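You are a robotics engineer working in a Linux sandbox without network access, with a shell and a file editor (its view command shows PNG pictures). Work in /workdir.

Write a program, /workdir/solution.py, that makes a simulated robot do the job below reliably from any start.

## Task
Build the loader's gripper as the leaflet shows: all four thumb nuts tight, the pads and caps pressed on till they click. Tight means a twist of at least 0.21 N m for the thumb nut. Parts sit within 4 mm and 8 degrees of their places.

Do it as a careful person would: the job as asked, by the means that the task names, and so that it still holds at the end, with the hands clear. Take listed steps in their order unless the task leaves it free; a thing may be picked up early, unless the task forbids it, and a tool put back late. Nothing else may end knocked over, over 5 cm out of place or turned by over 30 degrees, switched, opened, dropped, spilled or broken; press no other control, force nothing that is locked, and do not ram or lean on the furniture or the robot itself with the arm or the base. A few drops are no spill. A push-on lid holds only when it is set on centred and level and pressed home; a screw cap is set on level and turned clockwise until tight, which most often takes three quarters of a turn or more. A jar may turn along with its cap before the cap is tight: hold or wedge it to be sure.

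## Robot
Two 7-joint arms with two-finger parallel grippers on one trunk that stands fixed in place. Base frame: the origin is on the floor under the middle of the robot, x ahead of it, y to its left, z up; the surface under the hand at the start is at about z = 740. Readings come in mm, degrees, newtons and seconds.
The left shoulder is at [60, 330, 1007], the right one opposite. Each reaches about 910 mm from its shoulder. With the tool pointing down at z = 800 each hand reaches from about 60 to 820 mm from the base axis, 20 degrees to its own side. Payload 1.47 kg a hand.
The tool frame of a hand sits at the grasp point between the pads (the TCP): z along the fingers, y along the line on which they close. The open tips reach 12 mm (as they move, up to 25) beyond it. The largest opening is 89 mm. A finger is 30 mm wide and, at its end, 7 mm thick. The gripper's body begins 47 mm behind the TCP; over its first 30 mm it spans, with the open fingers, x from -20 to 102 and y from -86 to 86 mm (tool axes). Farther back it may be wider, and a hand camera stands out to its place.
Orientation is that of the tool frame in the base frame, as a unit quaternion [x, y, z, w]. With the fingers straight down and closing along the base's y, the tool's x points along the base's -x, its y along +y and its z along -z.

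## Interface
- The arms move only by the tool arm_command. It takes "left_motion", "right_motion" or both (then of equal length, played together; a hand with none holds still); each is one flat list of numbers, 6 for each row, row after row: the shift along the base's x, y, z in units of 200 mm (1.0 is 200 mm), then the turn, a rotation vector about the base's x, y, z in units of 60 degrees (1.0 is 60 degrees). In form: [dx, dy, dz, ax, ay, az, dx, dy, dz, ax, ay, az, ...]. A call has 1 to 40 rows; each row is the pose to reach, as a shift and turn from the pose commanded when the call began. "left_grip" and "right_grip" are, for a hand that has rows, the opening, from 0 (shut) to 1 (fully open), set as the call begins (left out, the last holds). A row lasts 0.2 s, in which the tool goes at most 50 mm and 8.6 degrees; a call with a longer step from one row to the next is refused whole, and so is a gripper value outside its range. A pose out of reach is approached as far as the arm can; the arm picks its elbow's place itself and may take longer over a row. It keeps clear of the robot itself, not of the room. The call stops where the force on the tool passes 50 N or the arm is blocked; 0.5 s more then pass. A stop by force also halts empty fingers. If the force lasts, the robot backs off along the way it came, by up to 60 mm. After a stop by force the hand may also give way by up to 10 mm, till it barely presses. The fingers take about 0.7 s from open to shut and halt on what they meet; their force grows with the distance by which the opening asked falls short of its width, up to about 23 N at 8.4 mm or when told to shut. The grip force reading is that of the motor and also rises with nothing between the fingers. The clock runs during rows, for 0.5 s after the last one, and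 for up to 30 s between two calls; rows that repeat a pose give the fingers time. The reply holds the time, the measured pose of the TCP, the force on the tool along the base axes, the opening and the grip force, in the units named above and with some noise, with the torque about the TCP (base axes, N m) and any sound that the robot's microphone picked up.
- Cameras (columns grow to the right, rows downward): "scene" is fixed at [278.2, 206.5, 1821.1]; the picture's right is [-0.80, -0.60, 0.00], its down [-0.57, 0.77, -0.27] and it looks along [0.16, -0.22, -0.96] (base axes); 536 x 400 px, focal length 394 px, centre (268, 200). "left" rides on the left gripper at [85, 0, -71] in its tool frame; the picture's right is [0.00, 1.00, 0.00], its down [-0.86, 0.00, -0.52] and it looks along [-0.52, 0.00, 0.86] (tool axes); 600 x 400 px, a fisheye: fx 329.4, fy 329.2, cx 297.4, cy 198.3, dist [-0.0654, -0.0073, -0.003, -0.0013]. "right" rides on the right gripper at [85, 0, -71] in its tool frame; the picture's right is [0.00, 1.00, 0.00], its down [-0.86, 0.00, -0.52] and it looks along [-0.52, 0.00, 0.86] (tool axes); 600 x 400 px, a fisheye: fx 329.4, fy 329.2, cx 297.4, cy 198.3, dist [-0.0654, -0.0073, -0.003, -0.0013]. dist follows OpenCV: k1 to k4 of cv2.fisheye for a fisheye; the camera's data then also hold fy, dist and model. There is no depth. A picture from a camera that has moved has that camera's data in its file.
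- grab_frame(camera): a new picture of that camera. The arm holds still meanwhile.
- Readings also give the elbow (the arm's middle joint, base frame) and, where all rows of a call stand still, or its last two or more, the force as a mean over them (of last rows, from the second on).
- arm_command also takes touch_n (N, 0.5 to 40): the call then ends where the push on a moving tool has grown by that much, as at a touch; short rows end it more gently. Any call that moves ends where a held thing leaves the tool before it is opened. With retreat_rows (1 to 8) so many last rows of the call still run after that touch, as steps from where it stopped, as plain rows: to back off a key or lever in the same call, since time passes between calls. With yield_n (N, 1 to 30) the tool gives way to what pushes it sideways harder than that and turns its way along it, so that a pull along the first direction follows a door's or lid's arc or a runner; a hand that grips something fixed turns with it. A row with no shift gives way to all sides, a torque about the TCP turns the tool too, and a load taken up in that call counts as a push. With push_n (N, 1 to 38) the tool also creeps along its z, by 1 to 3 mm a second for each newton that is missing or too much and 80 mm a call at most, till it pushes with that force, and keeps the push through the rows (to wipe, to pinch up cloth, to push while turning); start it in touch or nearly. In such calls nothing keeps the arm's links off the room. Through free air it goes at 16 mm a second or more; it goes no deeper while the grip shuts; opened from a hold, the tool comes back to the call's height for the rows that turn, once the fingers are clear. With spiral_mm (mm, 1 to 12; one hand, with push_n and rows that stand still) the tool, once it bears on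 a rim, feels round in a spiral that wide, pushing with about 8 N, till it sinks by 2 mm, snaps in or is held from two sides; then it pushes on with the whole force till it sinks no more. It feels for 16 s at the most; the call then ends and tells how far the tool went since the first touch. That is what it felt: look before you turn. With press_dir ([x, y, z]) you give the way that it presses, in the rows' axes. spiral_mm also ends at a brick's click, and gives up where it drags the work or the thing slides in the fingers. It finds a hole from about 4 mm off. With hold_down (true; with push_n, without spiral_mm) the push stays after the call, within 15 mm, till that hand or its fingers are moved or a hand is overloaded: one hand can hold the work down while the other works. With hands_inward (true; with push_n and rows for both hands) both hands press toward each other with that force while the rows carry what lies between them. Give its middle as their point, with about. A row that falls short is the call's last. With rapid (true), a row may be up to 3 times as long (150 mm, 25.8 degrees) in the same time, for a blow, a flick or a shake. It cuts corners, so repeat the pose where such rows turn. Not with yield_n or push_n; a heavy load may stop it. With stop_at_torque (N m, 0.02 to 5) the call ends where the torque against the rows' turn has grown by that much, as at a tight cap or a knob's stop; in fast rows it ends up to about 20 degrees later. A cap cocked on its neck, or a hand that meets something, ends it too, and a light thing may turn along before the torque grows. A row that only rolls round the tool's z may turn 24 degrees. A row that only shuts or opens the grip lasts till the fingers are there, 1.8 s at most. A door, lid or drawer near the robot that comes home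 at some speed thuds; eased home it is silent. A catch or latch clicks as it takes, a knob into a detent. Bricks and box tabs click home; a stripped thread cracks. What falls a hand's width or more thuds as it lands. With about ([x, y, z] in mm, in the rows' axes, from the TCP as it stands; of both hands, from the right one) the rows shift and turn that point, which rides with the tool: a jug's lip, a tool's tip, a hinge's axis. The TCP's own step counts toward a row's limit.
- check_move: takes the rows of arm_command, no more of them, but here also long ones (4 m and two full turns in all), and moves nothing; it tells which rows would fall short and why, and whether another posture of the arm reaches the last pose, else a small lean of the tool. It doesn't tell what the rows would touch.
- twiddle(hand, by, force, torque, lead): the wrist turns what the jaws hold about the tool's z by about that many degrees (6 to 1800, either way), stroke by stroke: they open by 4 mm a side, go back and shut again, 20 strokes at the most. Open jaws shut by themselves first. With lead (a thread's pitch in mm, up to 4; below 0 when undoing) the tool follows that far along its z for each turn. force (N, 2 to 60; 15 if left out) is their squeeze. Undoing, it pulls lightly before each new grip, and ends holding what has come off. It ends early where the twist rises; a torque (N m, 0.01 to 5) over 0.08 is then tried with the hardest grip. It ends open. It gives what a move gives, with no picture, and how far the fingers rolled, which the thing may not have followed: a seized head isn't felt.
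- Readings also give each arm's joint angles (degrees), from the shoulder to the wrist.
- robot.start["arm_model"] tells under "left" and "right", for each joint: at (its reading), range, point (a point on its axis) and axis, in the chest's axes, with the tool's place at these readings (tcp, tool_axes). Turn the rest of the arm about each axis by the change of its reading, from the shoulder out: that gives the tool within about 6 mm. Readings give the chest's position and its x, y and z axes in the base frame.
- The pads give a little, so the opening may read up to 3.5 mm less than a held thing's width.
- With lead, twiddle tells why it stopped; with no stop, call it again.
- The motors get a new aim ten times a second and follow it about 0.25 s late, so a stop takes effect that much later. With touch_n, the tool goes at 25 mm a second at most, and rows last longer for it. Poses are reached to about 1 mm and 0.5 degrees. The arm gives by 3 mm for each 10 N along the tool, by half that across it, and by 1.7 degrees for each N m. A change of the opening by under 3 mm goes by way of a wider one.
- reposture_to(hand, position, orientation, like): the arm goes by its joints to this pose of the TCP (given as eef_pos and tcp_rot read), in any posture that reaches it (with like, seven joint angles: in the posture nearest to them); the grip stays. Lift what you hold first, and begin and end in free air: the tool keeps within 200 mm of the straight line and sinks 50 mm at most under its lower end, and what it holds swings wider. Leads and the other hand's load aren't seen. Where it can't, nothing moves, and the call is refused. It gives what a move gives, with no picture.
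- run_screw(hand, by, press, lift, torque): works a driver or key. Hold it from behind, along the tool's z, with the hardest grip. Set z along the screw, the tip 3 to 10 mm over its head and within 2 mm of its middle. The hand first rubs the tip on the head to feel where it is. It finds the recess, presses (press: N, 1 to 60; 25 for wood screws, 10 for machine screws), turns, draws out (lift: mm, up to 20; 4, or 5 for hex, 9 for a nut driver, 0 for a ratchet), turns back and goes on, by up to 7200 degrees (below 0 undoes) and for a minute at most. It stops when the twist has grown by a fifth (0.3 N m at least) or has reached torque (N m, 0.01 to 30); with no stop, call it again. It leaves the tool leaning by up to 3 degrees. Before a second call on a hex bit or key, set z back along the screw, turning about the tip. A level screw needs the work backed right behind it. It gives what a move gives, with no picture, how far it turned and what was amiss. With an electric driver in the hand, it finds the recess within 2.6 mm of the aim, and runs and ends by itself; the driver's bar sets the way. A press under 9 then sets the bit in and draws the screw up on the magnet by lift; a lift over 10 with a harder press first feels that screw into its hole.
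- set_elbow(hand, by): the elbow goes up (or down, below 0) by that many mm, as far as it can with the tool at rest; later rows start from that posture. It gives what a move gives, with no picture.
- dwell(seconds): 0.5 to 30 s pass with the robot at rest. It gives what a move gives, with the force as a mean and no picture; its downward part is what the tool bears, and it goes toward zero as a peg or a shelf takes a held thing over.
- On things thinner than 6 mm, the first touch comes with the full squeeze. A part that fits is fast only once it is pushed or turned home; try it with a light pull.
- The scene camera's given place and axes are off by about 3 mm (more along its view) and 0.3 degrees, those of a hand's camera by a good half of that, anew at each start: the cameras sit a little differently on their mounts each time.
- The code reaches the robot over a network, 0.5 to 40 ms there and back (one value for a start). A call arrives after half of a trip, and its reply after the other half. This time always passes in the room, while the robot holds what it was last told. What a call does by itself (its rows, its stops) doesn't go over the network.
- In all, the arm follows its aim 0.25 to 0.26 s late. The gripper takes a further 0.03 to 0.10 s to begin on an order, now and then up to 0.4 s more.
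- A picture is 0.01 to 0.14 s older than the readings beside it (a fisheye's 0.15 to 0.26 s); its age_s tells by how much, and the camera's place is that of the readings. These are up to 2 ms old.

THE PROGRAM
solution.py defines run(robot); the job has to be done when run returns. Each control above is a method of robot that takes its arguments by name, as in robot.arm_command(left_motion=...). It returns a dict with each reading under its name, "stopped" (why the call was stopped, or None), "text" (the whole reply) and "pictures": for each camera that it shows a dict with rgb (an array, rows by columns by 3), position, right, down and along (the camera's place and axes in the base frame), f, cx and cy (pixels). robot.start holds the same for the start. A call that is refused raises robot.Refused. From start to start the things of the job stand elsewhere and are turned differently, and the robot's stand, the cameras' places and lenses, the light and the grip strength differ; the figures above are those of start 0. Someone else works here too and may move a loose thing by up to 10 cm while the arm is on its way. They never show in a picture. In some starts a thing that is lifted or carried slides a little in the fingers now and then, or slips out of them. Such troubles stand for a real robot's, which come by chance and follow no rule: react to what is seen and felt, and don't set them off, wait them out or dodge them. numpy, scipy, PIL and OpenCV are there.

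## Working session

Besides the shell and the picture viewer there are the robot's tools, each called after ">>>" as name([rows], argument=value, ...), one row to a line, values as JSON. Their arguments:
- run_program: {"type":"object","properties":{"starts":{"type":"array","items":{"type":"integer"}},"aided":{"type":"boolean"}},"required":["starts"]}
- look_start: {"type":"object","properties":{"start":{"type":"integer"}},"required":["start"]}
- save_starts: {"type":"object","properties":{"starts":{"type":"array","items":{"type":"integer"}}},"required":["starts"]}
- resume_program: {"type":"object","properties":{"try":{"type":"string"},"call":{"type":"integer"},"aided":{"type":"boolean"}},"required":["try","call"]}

Start 0 reads:
t: 0.0
left_eef_pos: [386.5, 63.3, 1081.6]
left_tcp_rot: [0.0, 1.0, -0.001, 0.001]
left_contact_force: [-0.3, -0.6, -0.2]
left_torque: [-0.02, -0.02, 0.0]
left_gripper_width: 88.8
left_grasp_force: 0.0
left_joint angles: [37.2, -11.2, 1.8, 110.1, 0.4, 81.0, -141.1]
left_elbow: [56.8, 330.1, 1305.5]
right_eef_pos: [397.2, -237.5, 1074.3]
right_tcp_rot: [0.0, 1.0, 0.0, 0.0]
right_contact_force: [0.7, -0.2, -0.1]
right_torque: [-0.02, -0.01, -0.02]
right_gripper_width: 88.4
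right_grasp_force: 0.0
right_joint angles: [76.5, -39.0, -43.0, 122.0, -25.4, 88.7, -138.9]
right_elbow: [60.4, -487.6, 1259.8]
chest position: [0.0, -0.0, 1007.1]
chest axes: [[1.0, -0.0002, 0.0], [0.0002, 1.0, 0.0], [0.0, 0.0, 1.0]]
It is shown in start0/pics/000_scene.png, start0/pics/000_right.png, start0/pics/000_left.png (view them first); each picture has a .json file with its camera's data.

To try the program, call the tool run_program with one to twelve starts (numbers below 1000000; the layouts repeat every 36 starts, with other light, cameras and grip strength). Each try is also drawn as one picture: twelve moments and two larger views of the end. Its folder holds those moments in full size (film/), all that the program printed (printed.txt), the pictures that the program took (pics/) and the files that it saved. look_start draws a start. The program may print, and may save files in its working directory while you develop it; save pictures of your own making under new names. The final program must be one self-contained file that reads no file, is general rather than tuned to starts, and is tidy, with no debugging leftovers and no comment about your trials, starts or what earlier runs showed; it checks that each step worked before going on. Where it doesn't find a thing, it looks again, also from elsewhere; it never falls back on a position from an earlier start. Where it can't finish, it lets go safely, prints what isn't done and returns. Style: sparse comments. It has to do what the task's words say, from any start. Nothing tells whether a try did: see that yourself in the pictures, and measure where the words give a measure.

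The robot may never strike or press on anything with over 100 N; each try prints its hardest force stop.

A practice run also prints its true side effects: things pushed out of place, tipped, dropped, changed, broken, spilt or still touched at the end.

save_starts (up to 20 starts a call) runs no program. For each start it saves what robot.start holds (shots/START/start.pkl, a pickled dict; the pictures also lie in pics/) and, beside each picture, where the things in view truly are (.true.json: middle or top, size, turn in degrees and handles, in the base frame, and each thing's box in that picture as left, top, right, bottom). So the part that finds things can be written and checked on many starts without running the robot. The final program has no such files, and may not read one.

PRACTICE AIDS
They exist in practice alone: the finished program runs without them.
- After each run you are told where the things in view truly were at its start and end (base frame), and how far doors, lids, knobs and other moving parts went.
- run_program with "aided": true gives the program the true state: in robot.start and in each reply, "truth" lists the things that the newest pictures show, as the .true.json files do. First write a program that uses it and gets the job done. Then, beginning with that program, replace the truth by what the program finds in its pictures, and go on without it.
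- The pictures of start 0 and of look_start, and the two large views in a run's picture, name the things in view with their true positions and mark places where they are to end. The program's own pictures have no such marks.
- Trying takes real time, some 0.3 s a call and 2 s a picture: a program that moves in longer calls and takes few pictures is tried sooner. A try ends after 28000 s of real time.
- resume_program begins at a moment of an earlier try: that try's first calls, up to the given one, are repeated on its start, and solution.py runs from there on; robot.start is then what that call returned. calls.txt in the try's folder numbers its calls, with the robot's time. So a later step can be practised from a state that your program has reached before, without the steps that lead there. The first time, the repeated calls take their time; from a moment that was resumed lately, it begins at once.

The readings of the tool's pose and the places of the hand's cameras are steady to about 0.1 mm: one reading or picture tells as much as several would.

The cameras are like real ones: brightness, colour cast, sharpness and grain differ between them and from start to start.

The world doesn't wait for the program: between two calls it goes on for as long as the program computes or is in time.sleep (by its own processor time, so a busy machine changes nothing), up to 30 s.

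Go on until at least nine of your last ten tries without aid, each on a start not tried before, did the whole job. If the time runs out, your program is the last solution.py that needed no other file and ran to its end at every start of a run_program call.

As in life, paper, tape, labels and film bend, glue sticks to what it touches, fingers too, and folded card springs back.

```bash
cd /workdir; ls -laR . | head -50; cat start0/pics/*.json; nproc; free -g; python3 -V
```

```text
.:
total 16
drwxr-xr-x  4 agent agent 4096 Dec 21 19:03 .
drwxr-xr-x 22 root  root  4096 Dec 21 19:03 ..
drwxr-xr-x  2 agent agent 4096 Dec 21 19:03 pics
drwxr-xr-x  3 agent agent 4096 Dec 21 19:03 start0

./pics:
total 8
drwxr-xr-x 2 agent agent 4096 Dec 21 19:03 .
drwxr-xr-x 4 agent agent 4096 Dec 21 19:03 ..

./start0:
total 12
drwxr-xr-x 3 agent agent 4096 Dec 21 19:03 .
drwxr-xr-x 4 agent agent 4096 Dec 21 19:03 ..
drwxr-xr-x 2 agent agent 4096 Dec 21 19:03 pics

./start0/pics:
total 944
drwxr-xr-x 2 agent agent   4096 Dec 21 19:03 .
drwxr-xr-x 3 agent agent   4096 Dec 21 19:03 ..
-rw-r--r-- 1 agent agent    268 Jan  1  1970 000_left.json
-rw-r--r-- 1 agent agent 312939 Jan  1  1970 000_left.png
-rw-r--r-- 1 agent agent    267 Jan  1  1970 000_right.json
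-rw-r--r-- 1 agent agent 310994 Jan  1  1970 000_right.png
-rw-r--r-- 1 agent agent    197 Jan  1  1970 000_scene.json
-rw-r--r-- 1 agent agent 317639 Jan  1  1970 000_scene.png
{"position": [301.3, 63.7, 1152.6], "right": [0.0009, 1.0, -0.0013], "down": [0.8552, 0.0, 0.5184], "along": [0.5184, -0.0016, -0.8552], "f": 329.4, "cx": 297.4, "cy": 198.3, "fy": 329.2, "dist": [-0.0654, -0.0073, -0.003, -0.0013], "model": "fisheye", "age_s": 0.196}{"position": [311.6, -238.0, 1145.3], "right": [0.0006, 1.0, 0.0003], "down": [0.8554, -0.0007, 0.518], "along": [0.518, 0.0, -0.8554], "f": 329.4, "cx": 297.4, "cy": 198.3, "fy": 329.2, "dist": [-0.0654, -0.0073, -0.003, -0.0013], "model": "fisheye", "age_s": 0.181}{"position": [278.2, 206.5, 1821.1], "right": [-0.8025, -0.5966, 0.0], "down": [-0.5742, 0.7724, -0.2714], "along": [0.1619, -0.2178, -0.9625], "f": 394.0, "cx": 268.0, "cy": 200.0, "age_s": 0.031}2
               total        used        free      shared  buff/cache   available
Mem:               3           0           3           0           0           3
Swap:              0           0           0
Python 3.13.15
```

View /workdir/start0/pics/000_scene.png

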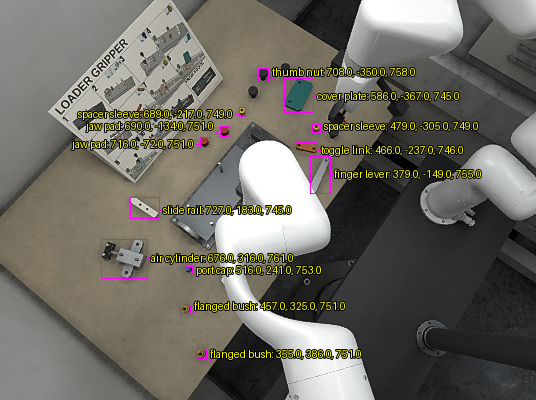

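View /workdir/start0/pics/000_right.png

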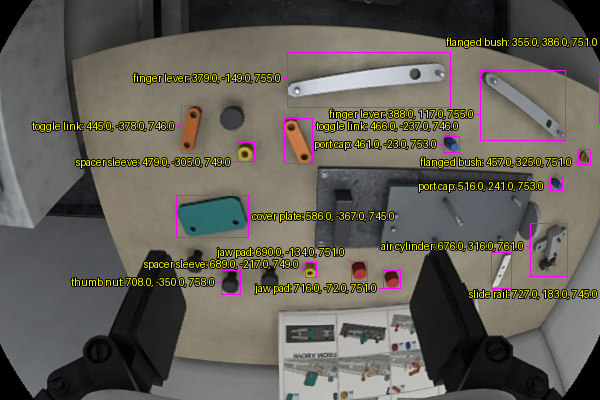

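View /workdir/start0/pics/000_left.png

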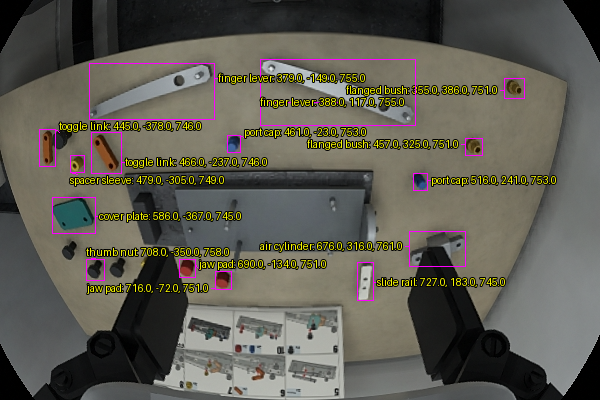

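>>> save_starts(starts=[0,1,2,3,4,5,6,7,8,9,10,11,12,13,14,15,16,17,18,19])

```text
shots/0: start.pkl, pics/000_scene.true.json, pics/000_right.true.json, pics/000_left.true.json
shots/1: start.pkl, pics/000_scene.true.json, pics/000_right.true.json, pics/000_left.true.json
shots/2: start.pkl, pics/000_scene.true.json, pics/000_right.true.json, pics/000_left.true.json
shots/3: start.pkl, pics/000_scene.true.json, pics/000_right.true.json, pics/000_left.true.json
shots/4: start.pkl, pics/000_scene.true.json, pics/000_right.true.json, pics/000_left.true.json
shots/5: start.pkl, pics/000_scene.true.json, pics/000_right.true.json, pics/000_left.true.json
shots/6: start.pkl, pics/000_scene.true.json, pics/000_right.true.json, pics/000_left.true.json
shots/7: start.pkl, pics/000_scene.true.json, pics/000_right.true.json, pics/000_left.true.json
shots/8: start.pkl, pics/000_scene.true.json, pics/000_right.true.json, pics/000_left.true.json
shots/9: start.pkl, pics/000_scene.true.json, pics/000_right.true.json, pics/000_left.true.json
shots/10: start.pkl, pics/000_scene.true.json, pics/000_right.true.json, pics/000_left.true.json
shots/11: start.pkl, pics/000_scene.true.json, pics/000_right.true.json, pics/000_left.true.json
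shots/12: start.pkl, pics/000_scene.true.json, pics/000_right.true.json, pics/000_left.true.json
shots/13: start.pkl, pics/000_scene.true.json, pics/000_right.true.json, pics/000_left.true.json
shots/14: start.pkl, pics/000_scene.true.json, pics/000_right.true.json, pics/000_left.true.json
shots/15: start.pkl, pics/000_scene.true.json, pics/000_right.true.json, pics/000_left.true.json
shots/16: start.pkl, pics/000_scene.true.json, pics/000_right.true.json, pics/000_left.true.json
shots/17: start.pkl, pics/000_scene.true.json, pics/000_right.true.json, pics/000_left.true.json
shots/18: start.pkl, pics/000_scene.true.json, pics/000_right.true.json, pics/000_left.true.json
shots/19: start.pkl, pics/000_scene.true.json, pics/000_right.true.json, pics/000_left.true.json
```

>>> look_start(start=1)

```text
t: 0.0
left_eef_pos: [373.8, 116.7, 1097.5]
left_tcp_rot: [0.0, 1.0, 0.0, 0.0]
left_contact_force: [-0.6, 0.7, -0.6]
left_torque: [0.05, 0.03, 0.02]
left_gripper_width: 89.0
left_grasp_force: 0.1
left_joint angles: [52.3, -19.7, -14.7, 114.6, -4.9, 84.5, -141.1]
left_elbow: [40.3, 378.7, 1300.3]
right_eef_pos: [406.4, -221.4, 1055.6]
right_tcp_rot: [0.0, 1.0, 0.0, 0.0]
right_contact_force: [-0.1, 0.2, -0.1]
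right_torque: [0.0, 0.02, 0.01]
right_gripper_width: 88.8
right_grasp_force: 0.0
right_joint angles: [77.9, -35.9, -45.1, 123.3, -24.8, 84.4, -138.7]
right_elbow: [68.3, -476.8, 1266.8]
chest position: [0.0, 0.0, 1006.9]
chest axes: [[1.0, -0.0002, 0.0], [0.0002, 1.0, 0.0], [0.0, 0.0, 1.0]]
pictures: runs/002_start1/pics/000_scene.png, runs/002_start1/pics/000_right.png, runs/002_start1/pics/000_left.png
```

```bash
cd /workdir; ls -R shots/0; for f in shots/0/pics/*.true.json; do echo $f; cat $f; echo; done; python3 -c "
import pickle
d=pickle.load(open('shots/0/start.pkl','rb'))
for k,v in d.items():
    if k=='pictures':
        for c,p in v.items(): print(c,{a:(b if a!='rgb' else b.shape) for a,b in p.items()})
    else: print(k,v)
"; pip list 2>/dev/null
```

```text
shots/0:
pics
start.pkl

shots/0/pics:
000_left.json
000_left.png
000_left.true.json
000_right.json
000_right.png
000_right.true.json
000_scene.json
000_scene.png
000_scene.true.json
shots/0/pics/000_left.true.json
{"time_s": 0.0, "things": [{"name": "air cylinder", "centre": [676.0, 316.0, 761.0], "size": [110.0, 104.0, 42.0], "yaw": 20.0, "tilt": 0, "foot_top_z": [740.0, 782.0], "box": [409, 231, 465, 266]}, {"name": "slide rail", "centre": [727.0, 183.0, 745.0], "size": [18.0, 90.0, 10.0], "yaw": -86.0, "tilt": 0, "foot_top_z": [740.0, 750.0], "box": [357, 262, 373, 300]}, {"name": "flanged bush", "centre": [355.0, 386.0, 751.0], "size": [22.0, 22.0, 22.0], "yaw": -68.0, "tilt": 0, "foot_top_z": [740.0, 762.0], "box": [504, 78, 524, 98]}, {"name": "finger lever", "centre": [388.0, 117.0, 755.0], "size": [205.0, 24.0, 30.0], "yaw": -109.0, "tilt": 0, "foot_top_z": [740.0, 770.0], "box": [260, 59, 415, 125]}, {"name": "toggle link", "centre": [466.0, -237.0, 746.0], "size": [62.0, 18.0, 12.0], "yaw":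 -158.0, "tilt": 0, "foot_top_z": [740.0, 752.0], "box": [91, 132, 121, 173]}, {"name": "spacer sleeve", "centre": [689.0, -217.0, 749.0], "size": [20.0, 20.0, 18.0], "yaw": -100.0, "tilt": 0, "foot_top_z": [740.0, 758.0]}, {"name": "flanged bush", "centre": [457.0, 325.0, 751.0], "size": [22.0, 22.0, 22.0], "yaw": -179.0, "tilt": 0, "foot_top_z": [740.0, 762.0], "box": [465, 138, 482, 155]}, {"name": "finger lever", "centre": [379.0, -149.0, 755.0], "size": [205.0, 24.0, 30.0], "yaw": -79.0, "tilt": 0, "foot_top_z": [740.0, 770.0], "box": [89, 63, 214, 119]}, {"name": "toggle link", "centre": [445.0, -378.0, 746.0], "size": [62.0, 18.0, 12.0], "yaw": 162.0, "tilt": 0, "foot_top_z": [740.0, 752.0], "box": [39, 129, 55, 166]}, {"name": "spacer sleeve", "centre": [479.0, -305.0, 749.0], "size": [20.0, 20.0, 18.0], "yaw": 91.0, "tilt": 0, "foot_top_z": [740.0, 758.0], "box": [70, 155, 84, 172]}, {"name": "cover plate", "centre": [586.0, -367.0, 745.0], "size": [56.0, 104.0, 10.0], "yaw": 11.0, "tilt": 0, "foot_top_z": [740.0, 750.0], "box": [52, 197, 95, 233]}, {"name": "jaw pad", "centre": [716.0, -72.0, 751.0], "size": [24.0, 24.0, 22.0], "yaw": -23.0, "tilt": 0, "foot_top_z": [740.0, 762.0], "box": [215, 271, 231, 289]}, {"name": "port cap", "centre": [461.0, -23.0, 753.0], "size": [16.0, 16.0, 26.0], "yaw": 164.0, "tilt": 0, "foot_top_z": [740.0, 766.0], "box": [227, 135, 240, 152]}, {"name": "jaw pad", "centre": [690.0, -134.0, 751.0], "size": [24.0, 24.0, 22.0], "yaw": -22.0, "tilt": 0, "foot_top_z": [740.0, 762.0], "box": [179, 259, 195, 277]}, {"name": "port cap", "centre": [516.0, 241.0, 753.0], "size": [16.0, 16.0, 26.0], "yaw": -154.0, "tilt": 0, "foot_top_z": [740.0, 766.0], "box": [413, 173, 427, 190]}, {"name": "thumb nut", "centre": [708.0, -350.0, 758.0], "size":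 [28.0, 28.0, 36.0], "yaw": -156.0, "tilt": 0, "foot_top_z": [740.0, 776.0], "box": [86, 259, 104, 280]}]}
shots/0/pics/000_right.true.json
{"time_s": 0.0, "things": [{"name": "air cylinder", "centre": [676.0, 316.0, 761.0], "size": [110.0, 104.0, 42.0], "yaw": 20.0, "tilt": 0, "foot_top_z": [740.0, 782.0], "box": [530, 223, 567, 276]}, {"name": "slide rail", "centre": [727.0, 183.0, 745.0], "size": [18.0, 90.0, 10.0], "yaw": -86.0, "tilt": 0, "foot_top_z": [740.0, 750.0], "box": [491, 252, 511, 288]}, {"name": "flanged bush", "centre": [355.0, 386.0, 751.0], "size": [22.0, 22.0, 22.0], "yaw": -68.0, "tilt": 0, "foot_top_z": [740.0, 762.0], "box": [599, 107, 611, 123]}, {"name": "finger lever", "centre": [388.0, 117.0, 755.0], "size": [205.0, 24.0, 30.0], "yaw": -109.0, "tilt": 0, "foot_top_z": [740.0, 770.0], "box": [480, 70, 565, 140]}, {"name": "toggle link", "centre": [466.0, -237.0, 746.0], "size": [62.0, 18.0, 12.0], "yaw": -158.0, "tilt": 0, "foot_top_z": [740.0, 752.0], "box": [284, 118, 312, 163]}, {"name": "spacer sleeve", "centre": [689.0, -217.0, 749.0], "size": [20.0, 20.0, 18.0], "yaw": -100.0, "tilt": 0, "foot_top_z": [740.0, 758.0], "box": [305, 262, 316, 277]}, {"name": "flanged bush", "centre": [457.0, 325.0, 751.0], "size": [22.0, 22.0, 22.0], "yaw": -179.0, "tilt": 0, "foot_top_z": [740.0, 762.0], "box": [578, 149, 590, 164]}, {"name": "finger lever", "centre": [379.0, -149.0, 755.0], "size": [205.0, 24.0, 30.0], "yaw": -79.0, "tilt": 0, "foot_top_z": [740.0, 770.0], "box": [287, 52, 450, 107]}, {"name": "toggle link", "centre": [445.0, -378.0, 746.0], "size": [62.0, 18.0, 12.0], "yaw": 162.0, "tilt": 0, "foot_top_z": [740.0, 752.0], "box": [181, 105, 203, 153]}, {"name": "spacer sleeve", "centre": [479.0, -305.0, 749.0], "size": [20.0, 20.0, 18.0], "yaw":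 91.0, "tilt": 0, "foot_top_z": [740.0, 758.0], "box": [237, 142, 254, 161]}, {"name": "cover plate", "centre": [586.0, -367.0, 745.0], "size": [56.0, 104.0, 10.0], "yaw": 11.0, "tilt": 0, "foot_top_z": [740.0, 750.0], "box": [176, 195, 248, 237]}, {"name": "jaw pad", "centre": [716.0, -72.0, 751.0], "size": [24.0, 24.0, 22.0], "yaw": -23.0, "tilt": 0, "foot_top_z": [740.0, 762.0], "box": [383, 270, 400, 288]}, {"name": "port cap", "centre": [461.0, -23.0, 753.0], "size": [16.0, 16.0, 26.0], "yaw": 164.0, "tilt": 0, "foot_top_z": [740.0, 766.0], "box": [443, 136, 459, 152]}, {"name": "jaw pad", "centre": [690.0, -134.0, 751.0], "size": [24.0, 24.0, 22.0], "yaw": -22.0, "tilt": 0, "foot_top_z": [740.0, 762.0], "box": [351, 261, 367, 281]}, {"name": "port cap", "centre": [516.0, 241.0, 753.0], "size": [16.0, 16.0, 26.0], "yaw": -154.0, "tilt": 0, "foot_top_z": [740.0, 766.0], "box": [550, 177, 562, 190]}, {"name": "thumb nut", "centre": [708.0, -350.0, 758.0], "size": [28.0, 28.0, 36.0], "yaw": -156.0, "tilt": 0, "foot_top_z": [740.0, 776.0], "box": [221, 270, 240, 294]}]}
shots/0/pics/000_scene.true.json
{"time_s": 0.0, "things": [{"name": "air cylinder", "centre": [676.0, 316.0, 761.0], "size": [110.0, 104.0, 42.0], "yaw": 20.0, "tilt": 0, "foot_top_z": [740.0, 782.0], "box": [101, 239, 147, 278]}, {"name": "slide rail", "centre": [727.0, 183.0, 745.0], "size": [18.0, 90.0, 10.0], "yaw": -86.0, "tilt": 0, "foot_top_z": [740.0, 750.0], "box": [130, 197, 159, 218]}, {"name": "flanged bush", "centre": [355.0, 386.0, 751.0], "size": [22.0, 22.0, 22.0], "yaw": -68.0, "tilt": 0, "foot_top_z": [740.0, 762.0], "box": [197, 349, 206, 358]}, {"name": "finger lever", "centre": [388.0, 117.0, 755.0], "size": [205.0, 24.0, 30.0], "yaw": -109.0, "tilt": 0, "foot_top_z": [740.0, 770.0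]}, {"name": "toggle link", "centre": [466.0, -237.0, 746.0], "size": [62.0, 18.0, 12.0], "yaw": -158.0, "tilt": 0, "foot_top_z": [740.0, 752.0], "box": [295, 142, 317, 153]}, {"name": "spacer sleeve", "centre": [689.0, -217.0, 749.0], "size": [20.0, 20.0, 18.0], "yaw": -100.0, "tilt": 0, "foot_top_z": [740.0, 758.0], "box": [239, 107, 245, 116]}, {"name": "flanged bush", "centre": [457.0, 325.0, 751.0], "size": [22.0, 22.0, 22.0], "yaw": -179.0, "tilt": 0, "foot_top_z": [740.0, 762.0], "box": [181, 305, 190, 313]}, {"name": "finger lever", "centre": [379.0, -149.0, 755.0], "size": [205.0, 24.0, 30.0], "yaw": -79.0, "tilt": 0, "foot_top_z": [740.0, 770.0], "box": [310, 156, 330, 193]}, {"name": "toggle link", "centre": [445.0, -378.0, 746.0], "size": [62.0, 18.0, 12.0], "yaw": 162.0, "tilt": 0, "foot_top_z": [740.0, 752.0]}, {"name": "spacer sleeve", "centre": [479.0, -305.0, 749.0], "size": [20.0, 20.0, 18.0], "yaw": 91.0, "tilt": 0, "foot_top_z": [740.0, 758.0], "box": [312, 124, 320, 132]}, {"name": "cover plate", "centre": [586.0, -367.0, 745.0], "size": [56.0, 104.0, 10.0], "yaw": 11.0, "tilt": 0, "foot_top_z": [740.0, 750.0], "box": [284, 78, 313, 112]}, {"name": "jaw pad", "centre": [716.0, -72.0, 751.0], "size": [24.0, 24.0, 22.0], "yaw": -23.0, "tilt": 0, "foot_top_z": [740.0, 762.0], "box": [200, 137, 209, 147]}, {"name": "port cap", "centre": [461.0, -23.0, 753.0], "size": [16.0, 16.0, 26.0], "yaw": 164.0, "tilt": 0, "foot_top_z": [740.0, 766.0]}, {"name": "jaw pad", "centre": [690.0, -134.0, 751.0], "size": [24.0, 24.0, 22.0], "yaw": -22.0, "tilt": 0, "foot_top_z": [740.0, 762.0], "box": [220, 126, 229, 136]}, {"name": "port cap", "centre": [516.0, 241.0, 753.0], "size": [16.0, 16.0, 26.0], "yaw": -154.0, "tilt": 0, "foot_top_z": [740.0, 766.0], "box": [185,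 266, 192, 273]}, {"name": "thumb nut", "centre": [708.0, -350.0, 758.0], "size": [28.0, 28.0, 36.0], "yaw": -156.0, "tilt": 0, "foot_top_z": [740.0, 776.0], "box": [258, 68, 268, 81]}]}
stopped None
text t: 0.0
left_eef_pos: [386.5, 63.3, 1081.6]
left_tcp_rot: [0.0, 1.0, -0.001, 0.001]
left_contact_force: [-0.3, -0.6, -0.2]
left_torque: [-0.02, -0.02, 0.0]
left_gripper_width: 88.8
left_grasp_force: 0.0
left_joint angles: [37.2, -11.2, 1.8, 110.1, 0.4, 81.0, -141.1]
left_elbow: [56.8, 330.1, 1305.5]
right_eef_pos: [397.2, -237.5, 1074.3]
right_tcp_rot: [0.0, 1.0, 0.0, 0.0]
right_contact_force: [0.7, -0.2, -0.1]
right_torque: [-0.02, -0.01, -0.02]
right_gripper_width: 88.4
right_grasp_force: 0.0
right_joint angles: [76.5, -39.0, -43.0, 122.0, -25.4, 88.7, -138.9]
right_elbow: [60.4, -487.6, 1259.8]
chest position: [0.0, -0.0, 1007.1]
chest axes: [[1.0, -0.0002, 0.0], [0.0002, 1.0, 0.0], [0.0, 0.0, 1.0]]
t 0.0
left_eef_pos [386.5, 63.3, 1081.6]
left_tcp_rot [0.0, 1.0, -0.001, 0.001]
left_contact_force [-0.3, -0.6, -0.2]
left_torque [-0.02, -0.02, 0.0]
left_gripper_width 88.8
left_grasp_force 0.0
left_joint angles [37.2, -11.2, 1.8, 110.1, 0.4, 81.0, -141.1]
left_elbow [56.8, 330.1, 1305.5]
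right_eef_pos [397.2, -237.5, 1074.3]
right_tcp_rot [0.0, 1.0, 0.0, 0.0]
right_contact_force [0.7, -0.2, -0.1]
right_torque [-0.02, -0.01, -0.02]
right_gripper_width 88.4
right_grasp_force 0.0
right_joint angles [76.5, -39.0, -43.0, 122.0, -25.4, 88.7, -138.9]
right_elbow [60.4, -487.6, 1259.8]
chest position [0.0, -0.0, 1007.1]
chest axes [[1.0, -0.0002, 0.0], [0.0002, 1.0, 0.0], [0.0, 0.0, 1.0]]
scene {'position': array([ 278.2,  206.5, 1821.1]), 'right': array([-0.8025, -0.5966,  0.    ]), 'down': array([-0.5742,  0.7724, -0.2714]), 'along': array([ 0.1619, -0.2178, -0.9625]), 'f': 394.0, 'cx': 268.0, 'cy': 200.0, 'age_s': 0.031, 'rgb': (400, 536, 3)}
right {'position': array([ 311.6, -238. , 1145.3]), 'right': array([6.e-04, 1.e+00, 3.e-04]), 'down': array([ 8.554e-01, -7.000e-04,  5.180e-01]), 'along': array([ 0.518 ,  0.    , -0.8554]), 'f': 329.4, 'cx': 297.4, 'cy': 198.3, 'fy': 329.2, 'dist': array([-0.0654, -0.0073, -0.003 , -0.0013]), 'model': 'fisheye', 'age_s': 0.181, 'rgb': (400, 600, 3)}
left {'position': array([ 301.3,   63.7, 1152.6]), 'right': array([ 9.0e-04,  1.0e+00, -1.3e-03]), 'down': array([0.8552, 0.    , 0.5184]), 'along': array([ 0.5184, -0.0016, -0.8552]), 'f': 329.4, 'cx': 297.4, 'cy': 198.3, 'fy': 329.2, 'dist': array([-0.0654, -0.0073, -0.003 , -0.0013]), 'model': 'fisheye', 'age_s': 0.196, 'rgb': (400, 600, 3)}
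arm_model {'left': {'at': [37.24, -11.18, 1.77, 110.07, 0.39, 80.99, -141.11], 'range': [[-175.0, 175.0], [-116.0, 118.0], [-175.0, 175.0], [-3.0, 181.0], [-175.0, 175.0], [-95.0, 178.0], [-175.0, 175.0]], 'point': [[60.0, 330.0, 0.0], [60.0, 330.0, 0.0], [14.8, 364.4, 287.4], [54.8, 331.9, 297.6], [327.1, 111.4, 321.2], [327.1, 111.4, 321.2], [386.3, 63.5, 224.4]], 'axis': [[0.0, 0.0, -1.0], [0.6052, 0.7961, 0.0], [0.1543, -0.1173, -0.981], [0.629, 0.7774, 0.006], [-0.7686, 0.6207, 0.1547], [0.6282, 0.7781, -0.0008], [-0.001, 0.0018, 1.0]], 'slides': [False, False, False, False, False, False, False], 'tcp': [386.5, 63.2, 74.6], 'tool_axes': [[-1.0, 0.0005, -0.001], [0.0005, 1.0, -0.0018], [0.001, -0.0018, -1.0]]}, 'right': {'at': [76.46, -38.96, -43.04, 122.03, -25.43, 88.68, -138.9], 'range': [[-175.0, 175.0], [-116.0, 118.0], [-175.0, 175.0], [-3.0, 181.0], [-175.0, 175.0], [-95.0, 178.0], [-175.0, 175.0]], 'point': [[60.0, -330.0, 0.0], [60.0, -330.0, 0.0], [16.9, -509.1, 227.8], [58.7, -488.5, 252.0], [339.8, -287.4, 314.1], [339.8, -287.4, 314.1], [397.1, -237.5, 217.1]], 'axis': [[0.0, 0.0, 1.0], [-0.9722, 0.2342, 0.0], [-0.1472, -0.6112, 0.7776], [-0.5862, 0.6871, 0.4291], [0.7535, 0.6571, -0.0229], [-0.6573, 0.7537, -0.0002], [0.0002, 0.0, -1.0]], 'slides': [False, False, False, False, False, False, False], 'tcp': [397.2, -237.5, 67.3], 'tool_axes': [[-1.0, 0.0001, -0.0002], [0.0001, 1.0, 0.0], [0.0002, 0.0, -1.0]]}}
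```

View /workdir/runs/002_start1/pics/000_scene.png

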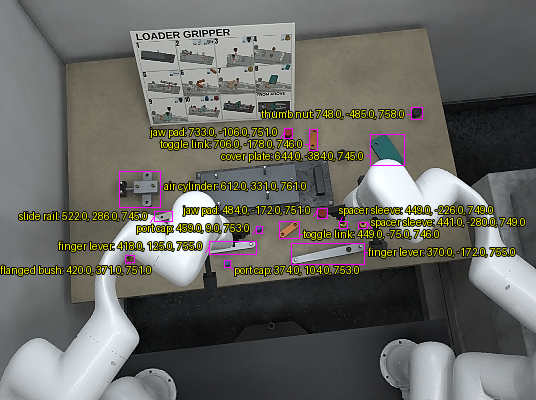

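```bash
cd /workdir; mkdir -p dev v; python3 -c "
import cv2,numpy as np
ims=[cv2.imread(f'shots/{i}/pics/000_scene.png') for i in range(12)]
print([i.shape for i in ims])
ims=[cv2.resize(i,(536,400)) for i in ims]
cv2.imwrite('v/sheet.png',np.vstack([np.hstack(ims[r*3:r*3+3]) for r in range(4)]))
"; cat > dev/list.py <<'E'
import json,sys,glob
for s in sys.argv[1:]:
    seen={}
    for f in glob.glob(f'shots/{s}/pics/*.true.json'):
        for t in json.load(open(f))['things']:
            seen[(t['name'],tuple(t['centre']))]=t
    print('start',s)
    for k in sorted(seen): print('  ',k,seen[k]['size'],seen[k]['yaw'],seen[k]['tilt'],seen[k]['foot_top_z'], {a:b for a,b in seen[k].items() if a not in('name','centre','size','yaw','tilt','foot_top_z','box')})
E
python3 dev/list.py 1 2 3; python3 -c "import scipy,cv2,numpy,PIL;print(scipy.__version__,cv2.__version__,numpy.__version__,PIL.__version__)"; python3 -c "import matplotlib"; python3 -c "import torch"; python3 -c "import sklearn"; python3 -c "import mujoco"; which gcc g++
```

```text
[(400, 536, 3), (400, 536, 3), (400, 536, 3), (400, 536, 3), (400, 536, 3), (400, 536, 3), (400, 536, 3), (400, 536, 3), (400, 536, 3), (400, 536, 3), (400, 536, 3), (400, 536, 3)]
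start 1
   ('air cylinder', (612.0, 331.0, 761.0)) [110.0, 104.0, 42.0] 86.0 0 [740.0, 782.0] {}
   ('cover plate', (644.0, -384.0, 745.0)) [56.0, 104.0, 10.0] 114.0 0 [740.0, 750.0] {}
   ('finger lever', (370.0, -172.0, 755.0)) [205.0, 24.0, 30.0] 95.0 0 [740.0, 770.0] {}
   ('finger lever', (418.0, 125.0, 755.0)) [205.0, 24.0, 30.0] -90.0 0 [740.0, 770.0] {}
   ('flanged bush', (420.0, 371.0, 751.0)) [22.0, 22.0, 22.0] -43.0 0 [740.0, 762.0] {}
   ('flanged bush', (496.0, 179.0, 751.0)) [22.0, 22.0, 22.0] 88.0 0 [740.0, 762.0] {}
   ('jaw pad', (484.0, -172.0, 751.0)) [24.0, 24.0, 22.0] 138.0 0 [740.0, 762.0] {}
   ('jaw pad', (733.0, -106.0, 751.0)) [24.0, 24.0, 22.0] -24.0 0 [740.0, 762.0] {}
   ('port cap', (374.0, 104.0, 753.0)) [16.0, 16.0, 26.0] 11.0 0 [740.0, 766.0] {}
   ('port cap', (459.0, 9.0, 753.0)) [16.0, 16.0, 26.0] -37.0 0 [740.0, 766.0] {}
   ('slide rail', (522.0, 286.0, 745.0)) [18.0, 90.0, 10.0] -171.0 0 [740.0, 750.0] {}
   ('spacer sleeve', (441.0, -280.0, 749.0)) [20.0, 20.0, 18.0] 143.0 0 [740.0, 758.0] {}
   ('spacer sleeve', (449.0, -226.0, 749.0)) [20.0, 20.0, 18.0] 81.0 0 [740.0, 758.0] {}
   ('thumb nut', (748.0, -485.0, 758.0)) [28.0, 28.0, 36.0] 160.0 0 [740.0, 776.0] {}
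   ('toggle link', (449.0, -75.0, 746.0)) [62.0, 18.0, 12.0] 121.0 0 [740.0, 752.0] {}
   ('toggle link', (706.0, -178.0, 746.0)) [62.0, 18.0, 12.0] -14.0 0 [740.0, 752.0] {}
start 2
   ('air cylinder', (529.0, 396.0, 761.0)) [110.0, 104.0, 42.0] 100.0 0 [740.0, 782.0] {}
   ('cover plate', (715.0, -395.0, 745.0)) [56.0, 104.0, 10.0] 59.0 0 [740.0, 750.0] {}
   ('finger lever', (404.0, 124.0, 755.0)) [205.0, 24.0, 30.0] -88.0 0 [740.0, 770.0] {}
   ('finger lever', (468.0, -191.0, 755.0)) [205.0, 24.0, 30.0] -102.0 0 [740.0, 770.0] {}
   ('flanged bush', (676.0, 342.0, 751.0)) [22.0, 22.0, 22.0] 124.0 0 [740.0, 762.0] {}
   ('flanged bush', (728.0, 176.0, 751.0)) [22.0, 22.0, 22.0] 162.0 0 [740.0, 762.0] {}
   ('jaw pad', (449.0, -437.0, 751.0)) [24.0, 24.0, 22.0] 51.0 0 [740.0, 762.0] {}
   ('jaw pad', (519.0, 21.0, 751.0)) [24.0, 24.0, 22.0] 57.0 0 [740.0, 762.0] {}
   ('port cap', (494.0, 250.0, 753.0)) [16.0, 16.0, 26.0] -142.0 0 [740.0, 766.0] {}
   ('port cap', (773.0, 51.0, 753.0)) [16.0, 16.0, 26.0] 164.0 0 [740.0, 766.0] {}
   ('slide rail', (530.0, -177.0, 745.0)) [18.0, 90.0, 10.0] 5.0 0 [740.0, 750.0] {}
   ('spacer sleeve', (438.0, -354.0, 749.0)) [20.0, 20.0, 18.0] -85.0 0 [740.0, 758.0] {}
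   ('spacer sleeve', (618.0, -467.0, 749.0)) [20.0, 20.0, 18.0] -159.0 0 [740.0, 758.0] {}
   ('thumb nut', (395.0, -146.0, 758.0)) [28.0, 28.0, 36.0] 167.0 0 [740.0, 776.0] {}
   ('toggle link', (550.0, -306.0, 746.0)) [62.0, 18.0, 12.0] -103.0 0 [740.0, 752.0] {}
   ('toggle link', (760.0, -70.0, 746.0)) [62.0, 18.0, 12.0] -177.0 0 [740.0, 752.0] {}
start 3
   ('air cylinder', (664.0, 443.0, 761.0)) [110.0, 104.0, 42.0] 19.0 0 [740.0, 782.0] {}
   ('cover plate', (633.0, -242.0, 745.0)) [56.0, 104.0, 10.0] -72.0 0 [740.0, 750.0] {}
   ('finger lever', (297.0, -101.0, 755.0)) [205.0, 24.0, 30.0] -92.0 0 [740.0, 770.0] {}
   ('finger lever', (388.0, 200.0, 755.0)) [205.0, 24.0, 30.0] 65.0 0 [740.0, 770.0] {}
   ('flanged bush', (380.0, 364.0, 751.0)) [22.0, 22.0, 22.0] 11.0 0 [740.0, 762.0] {}
   ('flanged bush', (493.0, 412.0, 751.0)) [22.0, 22.0, 22.0] -99.0 0 [740.0, 762.0] {}
   ('jaw pad', (422.0, -407.0, 751.0)) [24.0, 24.0, 22.0] 128.0 0 [740.0, 762.0] {}
   ('jaw pad', (529.0, -391.0, 751.0)) [24.0, 24.0, 22.0] -118.0 0 [740.0, 762.0] {}
   ('port cap', (634.0, 168.0, 753.0)) [16.0, 16.0, 26.0] -45.0 0 [740.0, 766.0] {}
   ('port cap', (704.0, 241.0, 753.0)) [16.0, 16.0, 26.0] 85.0 0 [740.0, 766.0] {}
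   ('slide rail', (395.0, -49.0, 745.0)) [18.0, 90.0, 10.0] 142.0 0 [740.0, 750.0] {}
   ('spacer sleeve', (345.0, -284.0, 749.0)) [20.0, 20.0, 18.0] -153.0 0 [740.0, 758.0] {}
   ('spacer sleeve', (397.0, -320.0, 749.0)) [20.0, 20.0, 18.0] -92.0 0 [740.0, 758.0] {}
   ('thumb nut', (298.0, -294.0, 758.0)) [28.0, 28.0, 36.0] 172.0 0 [740.0, 776.0] {}
   ('toggle link', (362.0, -173.0, 746.0)) [62.0, 18.0, 12.0] 65.0 0 [740.0, 752.0] {}
   ('toggle link', (616.0, -353.0, 746.0)) [62.0, 18.0, 12.0] -141.0 0 [740.0, 752.0] {}
1.16.1 4.12.0 2.3.5 12.3.0Traceback (most recent call last):
  File "<string>", line 1, in <module>
    import matplotlib
ModuleNotFoundError: No module named 'matplotlib'
Traceback (most recent call last):
  File "<string>", line 1, in <module>
    import torch
ModuleNotFoundError: No module named 'torch'
Traceback (most recent call last):
  File "<string>", line 1, in <module>
    import sklearn
ModuleNotFoundError: No module named 'sklearn'
which: no gcc in (/usr/local/sbin:/usr/local/bin:/usr/sbin:/usr/bin:/sbin:/bin)
which: no g++ in (/usr/local/sbin:/usr/local/bin:/usr/sbin:/usr/bin:/sbin:/bin)
```

View /workdir/v/sheet.png

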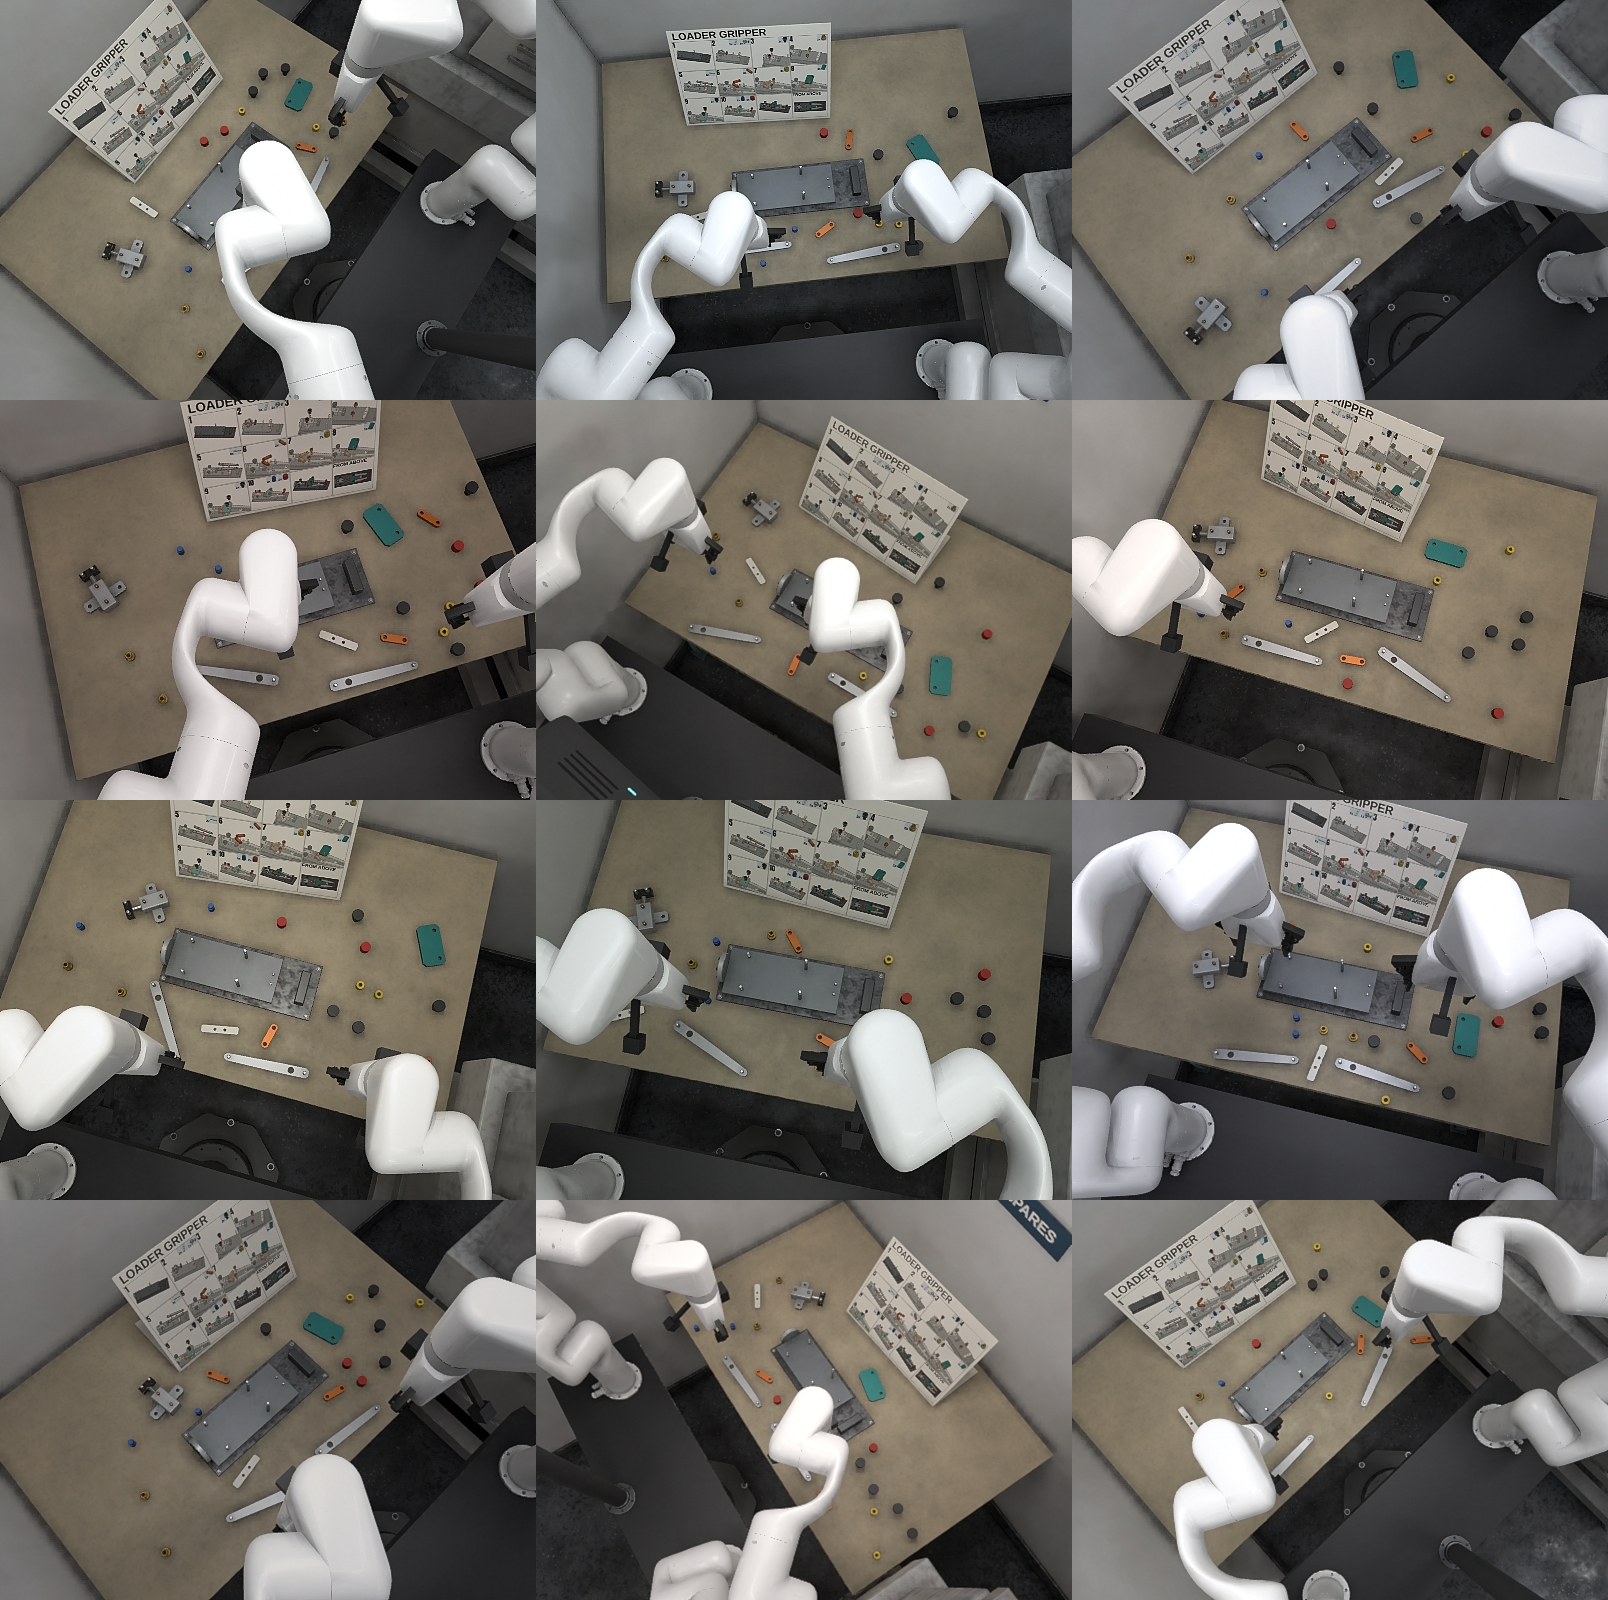

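```bash
cd /workdir; cat > dev/cam.py <<'E'
import numpy as np, cv2, pickle, json
def load(s):
    return pickle.load(open(f'/workdir/shots/{s}/start.pkl','rb'))
def loadpic(path):
    p=json.load(open(path[:-4]+'.json'))
    for k in ('position','right','down','along'): p[k]=np.array(p[k])
    p['rgb']=cv2.imread(path)[:,:,::-1].copy()
    return p
def axes(p):
    M=np.array([p['right'],p['down'],p['along']],float)
    u,_,vt=np.linalg.svd(M); return u@vt
def project(p,X):
    X=np.asarray(X,float); c=(X-p['position'])@axes(p).T
    if 'dist' in p and p.get('model')=='fisheye':
        r=np.hypot(c[...,0],c[...,1])+1e-12; th=np.arctan2(r,c[...,2]); k=p['dist']; t2=th*th
        d=th*(1+t2*(k[0]+t2*(k[1]+t2*(k[2]+t2*k[3]))))
        return np.stack([p['cx']+p['f']*d*c[...,0]/r,p['cy']+p['fy']*d*c[...,1]/r],-1)
    return np.stack([p['cx']+p['f']*c[...,0]/c[...,2],p['cy']+p['f']*c[...,1]/c[...,2]],-1)
def ray(p,uv):
    uv=np.asarray(uv,float)
    x=(uv[...,0]-p['cx'])/p['f']; y=(uv[...,1]-p['cy'])/p.get('fy',p['f'])
    if p.get('model')=='fisheye':
        d=np.hypot(x,y)+1e-12; th=d.copy(); k=p['dist']
        for _ in range(20):
            t2=th*th; th=d/(1+t2*(k[0]+t2*(k[1]+t2*(k[2]+t2*k[3]))))
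        c=np.stack([np.sin(th)*x/d,np.sin(th)*y/d,np.cos(th)],-1)
    else:
        c=np.stack([x,y,np.ones_like(x)],-1); c/=np.linalg.norm(c,axis=-1,keepdims=True)
    return c@axes(p)
def onplane(p,uv,z):
    r=ray(p,uv); t=(z-p['position'][2])/r[...,2]
    return p['position']+r*t[...,None]
def tri(obs):
    A=np.zeros((3,3));b=np.zeros(3)
    for p,uv in obs:
        r=ray(p,uv);M=np.eye(3)-np.outer(r,r);A+=M;b+=M@p['position']
    X=np.linalg.solve(A,b)
    return X,[np.round(project(p,X)-uv,1) for p,uv in obs]
def ortho(p,o,ex,ey,w,h,s=1.0):
    u,v=np.meshgrid(np.arange(int(w*s))/s,np.arange(int(h*s))/s)
    X=np.array(o,float)+u[...,None]*np.array(ex,float)+v[...,None]*np.array(ey,float)
    m=project(p,X).astype(np.float32)
    return cv2.remap(p['rgb'],m[...,0],m[...,1],cv2.INTER_CUBIC)
E
cd dev; python3 -c "
from cam import *
d=load(0)
print(onplane(d['scene'] if 'scene' in d else d['pictures']['scene'],np.array([[135,181],[222,73.]]),740))
print(d.keys())
"
```

```text
[[ 802.5964691   145.39970128  740.        ]
 [ 822.70656035 -284.16571633  740.        ]]
dict_keys(['stopped', 'text', 't', 'left_eef_pos', 'left_tcp_rot', 'left_contact_force', 'left_torque', 'left_gripper_width', 'left_grasp_force', 'left_joint angles', 'left_elbow', 'right_eef_pos', 'right_tcp_rot', 'right_contact_force', 'right_torque', 'right_gripper_width', 'right_grasp_force', 'right_joint angles', 'right_elbow', 'chest position', 'chest axes', 'pictures', 'arm_model'])
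```

```bash
cd /workdir/dev; python3 -c "
from cam import *
d=load(0);p=d['pictures']['scene']
a,b=onplane(p,np.array([[135,181],[222,73.]]),740)
e=(b-a)/np.linalg.norm(b-a)
r=ray(p,np.array([49,112.])); t=((a-p['position'])@e)/(r@e); top=p['position']+t*r
print(a,b,top,np.linalg.norm(top-a))
u=(top-a)/np.linalg.norm(top-a);print(u,e)
im=ortho(p,top,e,-u,430,np.linalg.norm(top-a),2)
cv2.imwrite('../v/a.png',im[:,:,::-1])
"
```

```text
[802.5964691  145.39970128 740.        ] [ 822.70656035 -284.16571633  740.        ] [955.02471208 152.53562459 992.02320433] 294.6200709026424
[0.51737223 0.02422076 0.85541764] [ 0.04676375 -0.99890598  0.        ]
```

View /workdir/v/a.png

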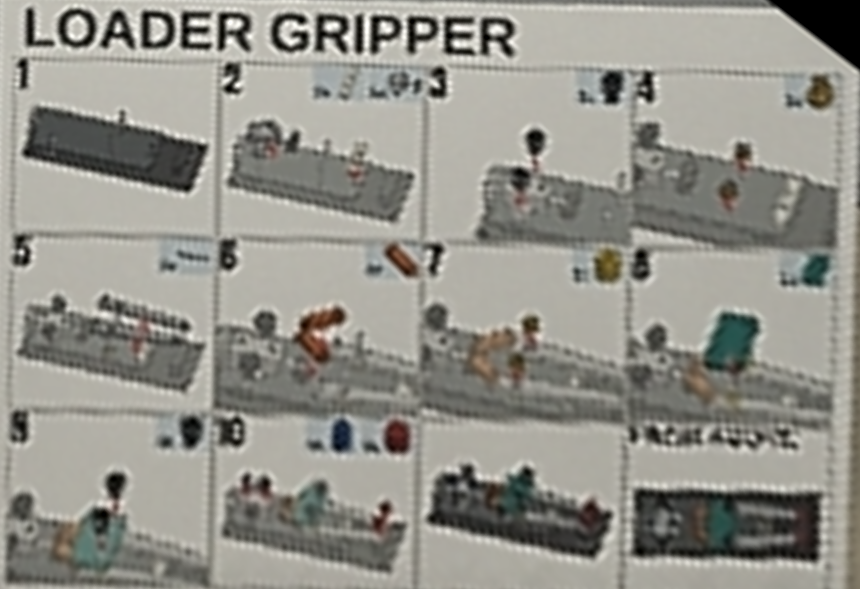

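```bash
cd /workdir; cat > dev/base0.py <<'E'
import numpy as np, cv2, time, pickle
from scipy.spatial.transform import Rotation as Rot
DOWN=np.diag([-1.,1.,-1.])
def rz(a): return Rot.from_euler('z',a,degrees=True).as_matrix()
def ry(a): return Rot.from_euler('y',a,degrees=True).as_matrix()
def rx(a): return Rot.from_euler('x',a,degrees=True).as_matrix()
class Bot:
    def __init__(s,robot):
        s.r=robot; s.last=dict(robot.start)
    def call(s,name,**k):
        rep=getattr(s.r,name)(**k); s.last.update(rep); return rep
    def pos(s,h): return np.array(s.last[h+'_eef_pos'],float)
    def rot(s,h): return Rot.from_quat(s.last[h+'_tcp_rot']).as_matrix()
    def rows(s,h,p,R,step=45,turn=8):
        d=np.array(p,float)-s.pos(h); w=Rot.from_matrix(R@s.rot(h).T).as_rotvec(degrees=True)
        n=int(max(1,np.ceil(np.linalg.norm(d)/step),np.ceil(np.linalg.norm(w)/turn)))
        return [float(v) for i in range(1,n+1) for v in (*(d*i/n/200),*(w*i/n/60))]
    def go(s,h,p,R=None,grip=None,step=45,**k):
        R=s.rot(h) if R is None else R
        k[h+'_motion']=s.rows(h,p,R,step)
        if grip is not None: k[h+'_grip']=grip
        rep=s.call('arm_command',**k)
        print('go',h,np.round(p,1),'err',np.round(s.pos(h)-p,1),rep['stopped'],rep[h+'_joint angles'])
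        return rep
    def pic(s,c):
        return s.r.grab_frame(camera=c)['pictures'][c]
E
cat > dev/e1.py <<'E'
def run(robot):
    b=Bot(robot)
    a=np.array([802.6,145.4,740]); e=np.array([0.0468,-0.9989,0]); u=np.array([0.517,0.024,0.855]); n=np.cross(e,u); 
    print(n)
    R=rz(2.7)@ry(-30)@DOWN
    print(R)
    first=True
    for h,cols in (('left',[0,1]),('right',[2,3])):
        home=b.pos(h)
        b.go(h,[650,100 if h=='left' else -200,1050],R)
        for c in cols:
            for r in ([2,1,0] if c%2==0 else [0,1,2]):
                P=a+e*(54+107*c)+u*(44+88*r)
                cam=P+n*142+u*15
                rep=b.go(h,cam-R@np.array([85,0,-71.]),R)
                if first: print(rep['text'],rep.keys(),rep['pictures'].keys()); first=False
                b.pic(h)
        b.go(h,[650,100 if h=='left' else -200,1050],R)
        b.go(h,[400,350 if h=='left' else -350,1050],DOWN)
    b.pic('scene')
E
cat dev/base0.py dev/e1.py > solution.py
```

```text
(no output)
```

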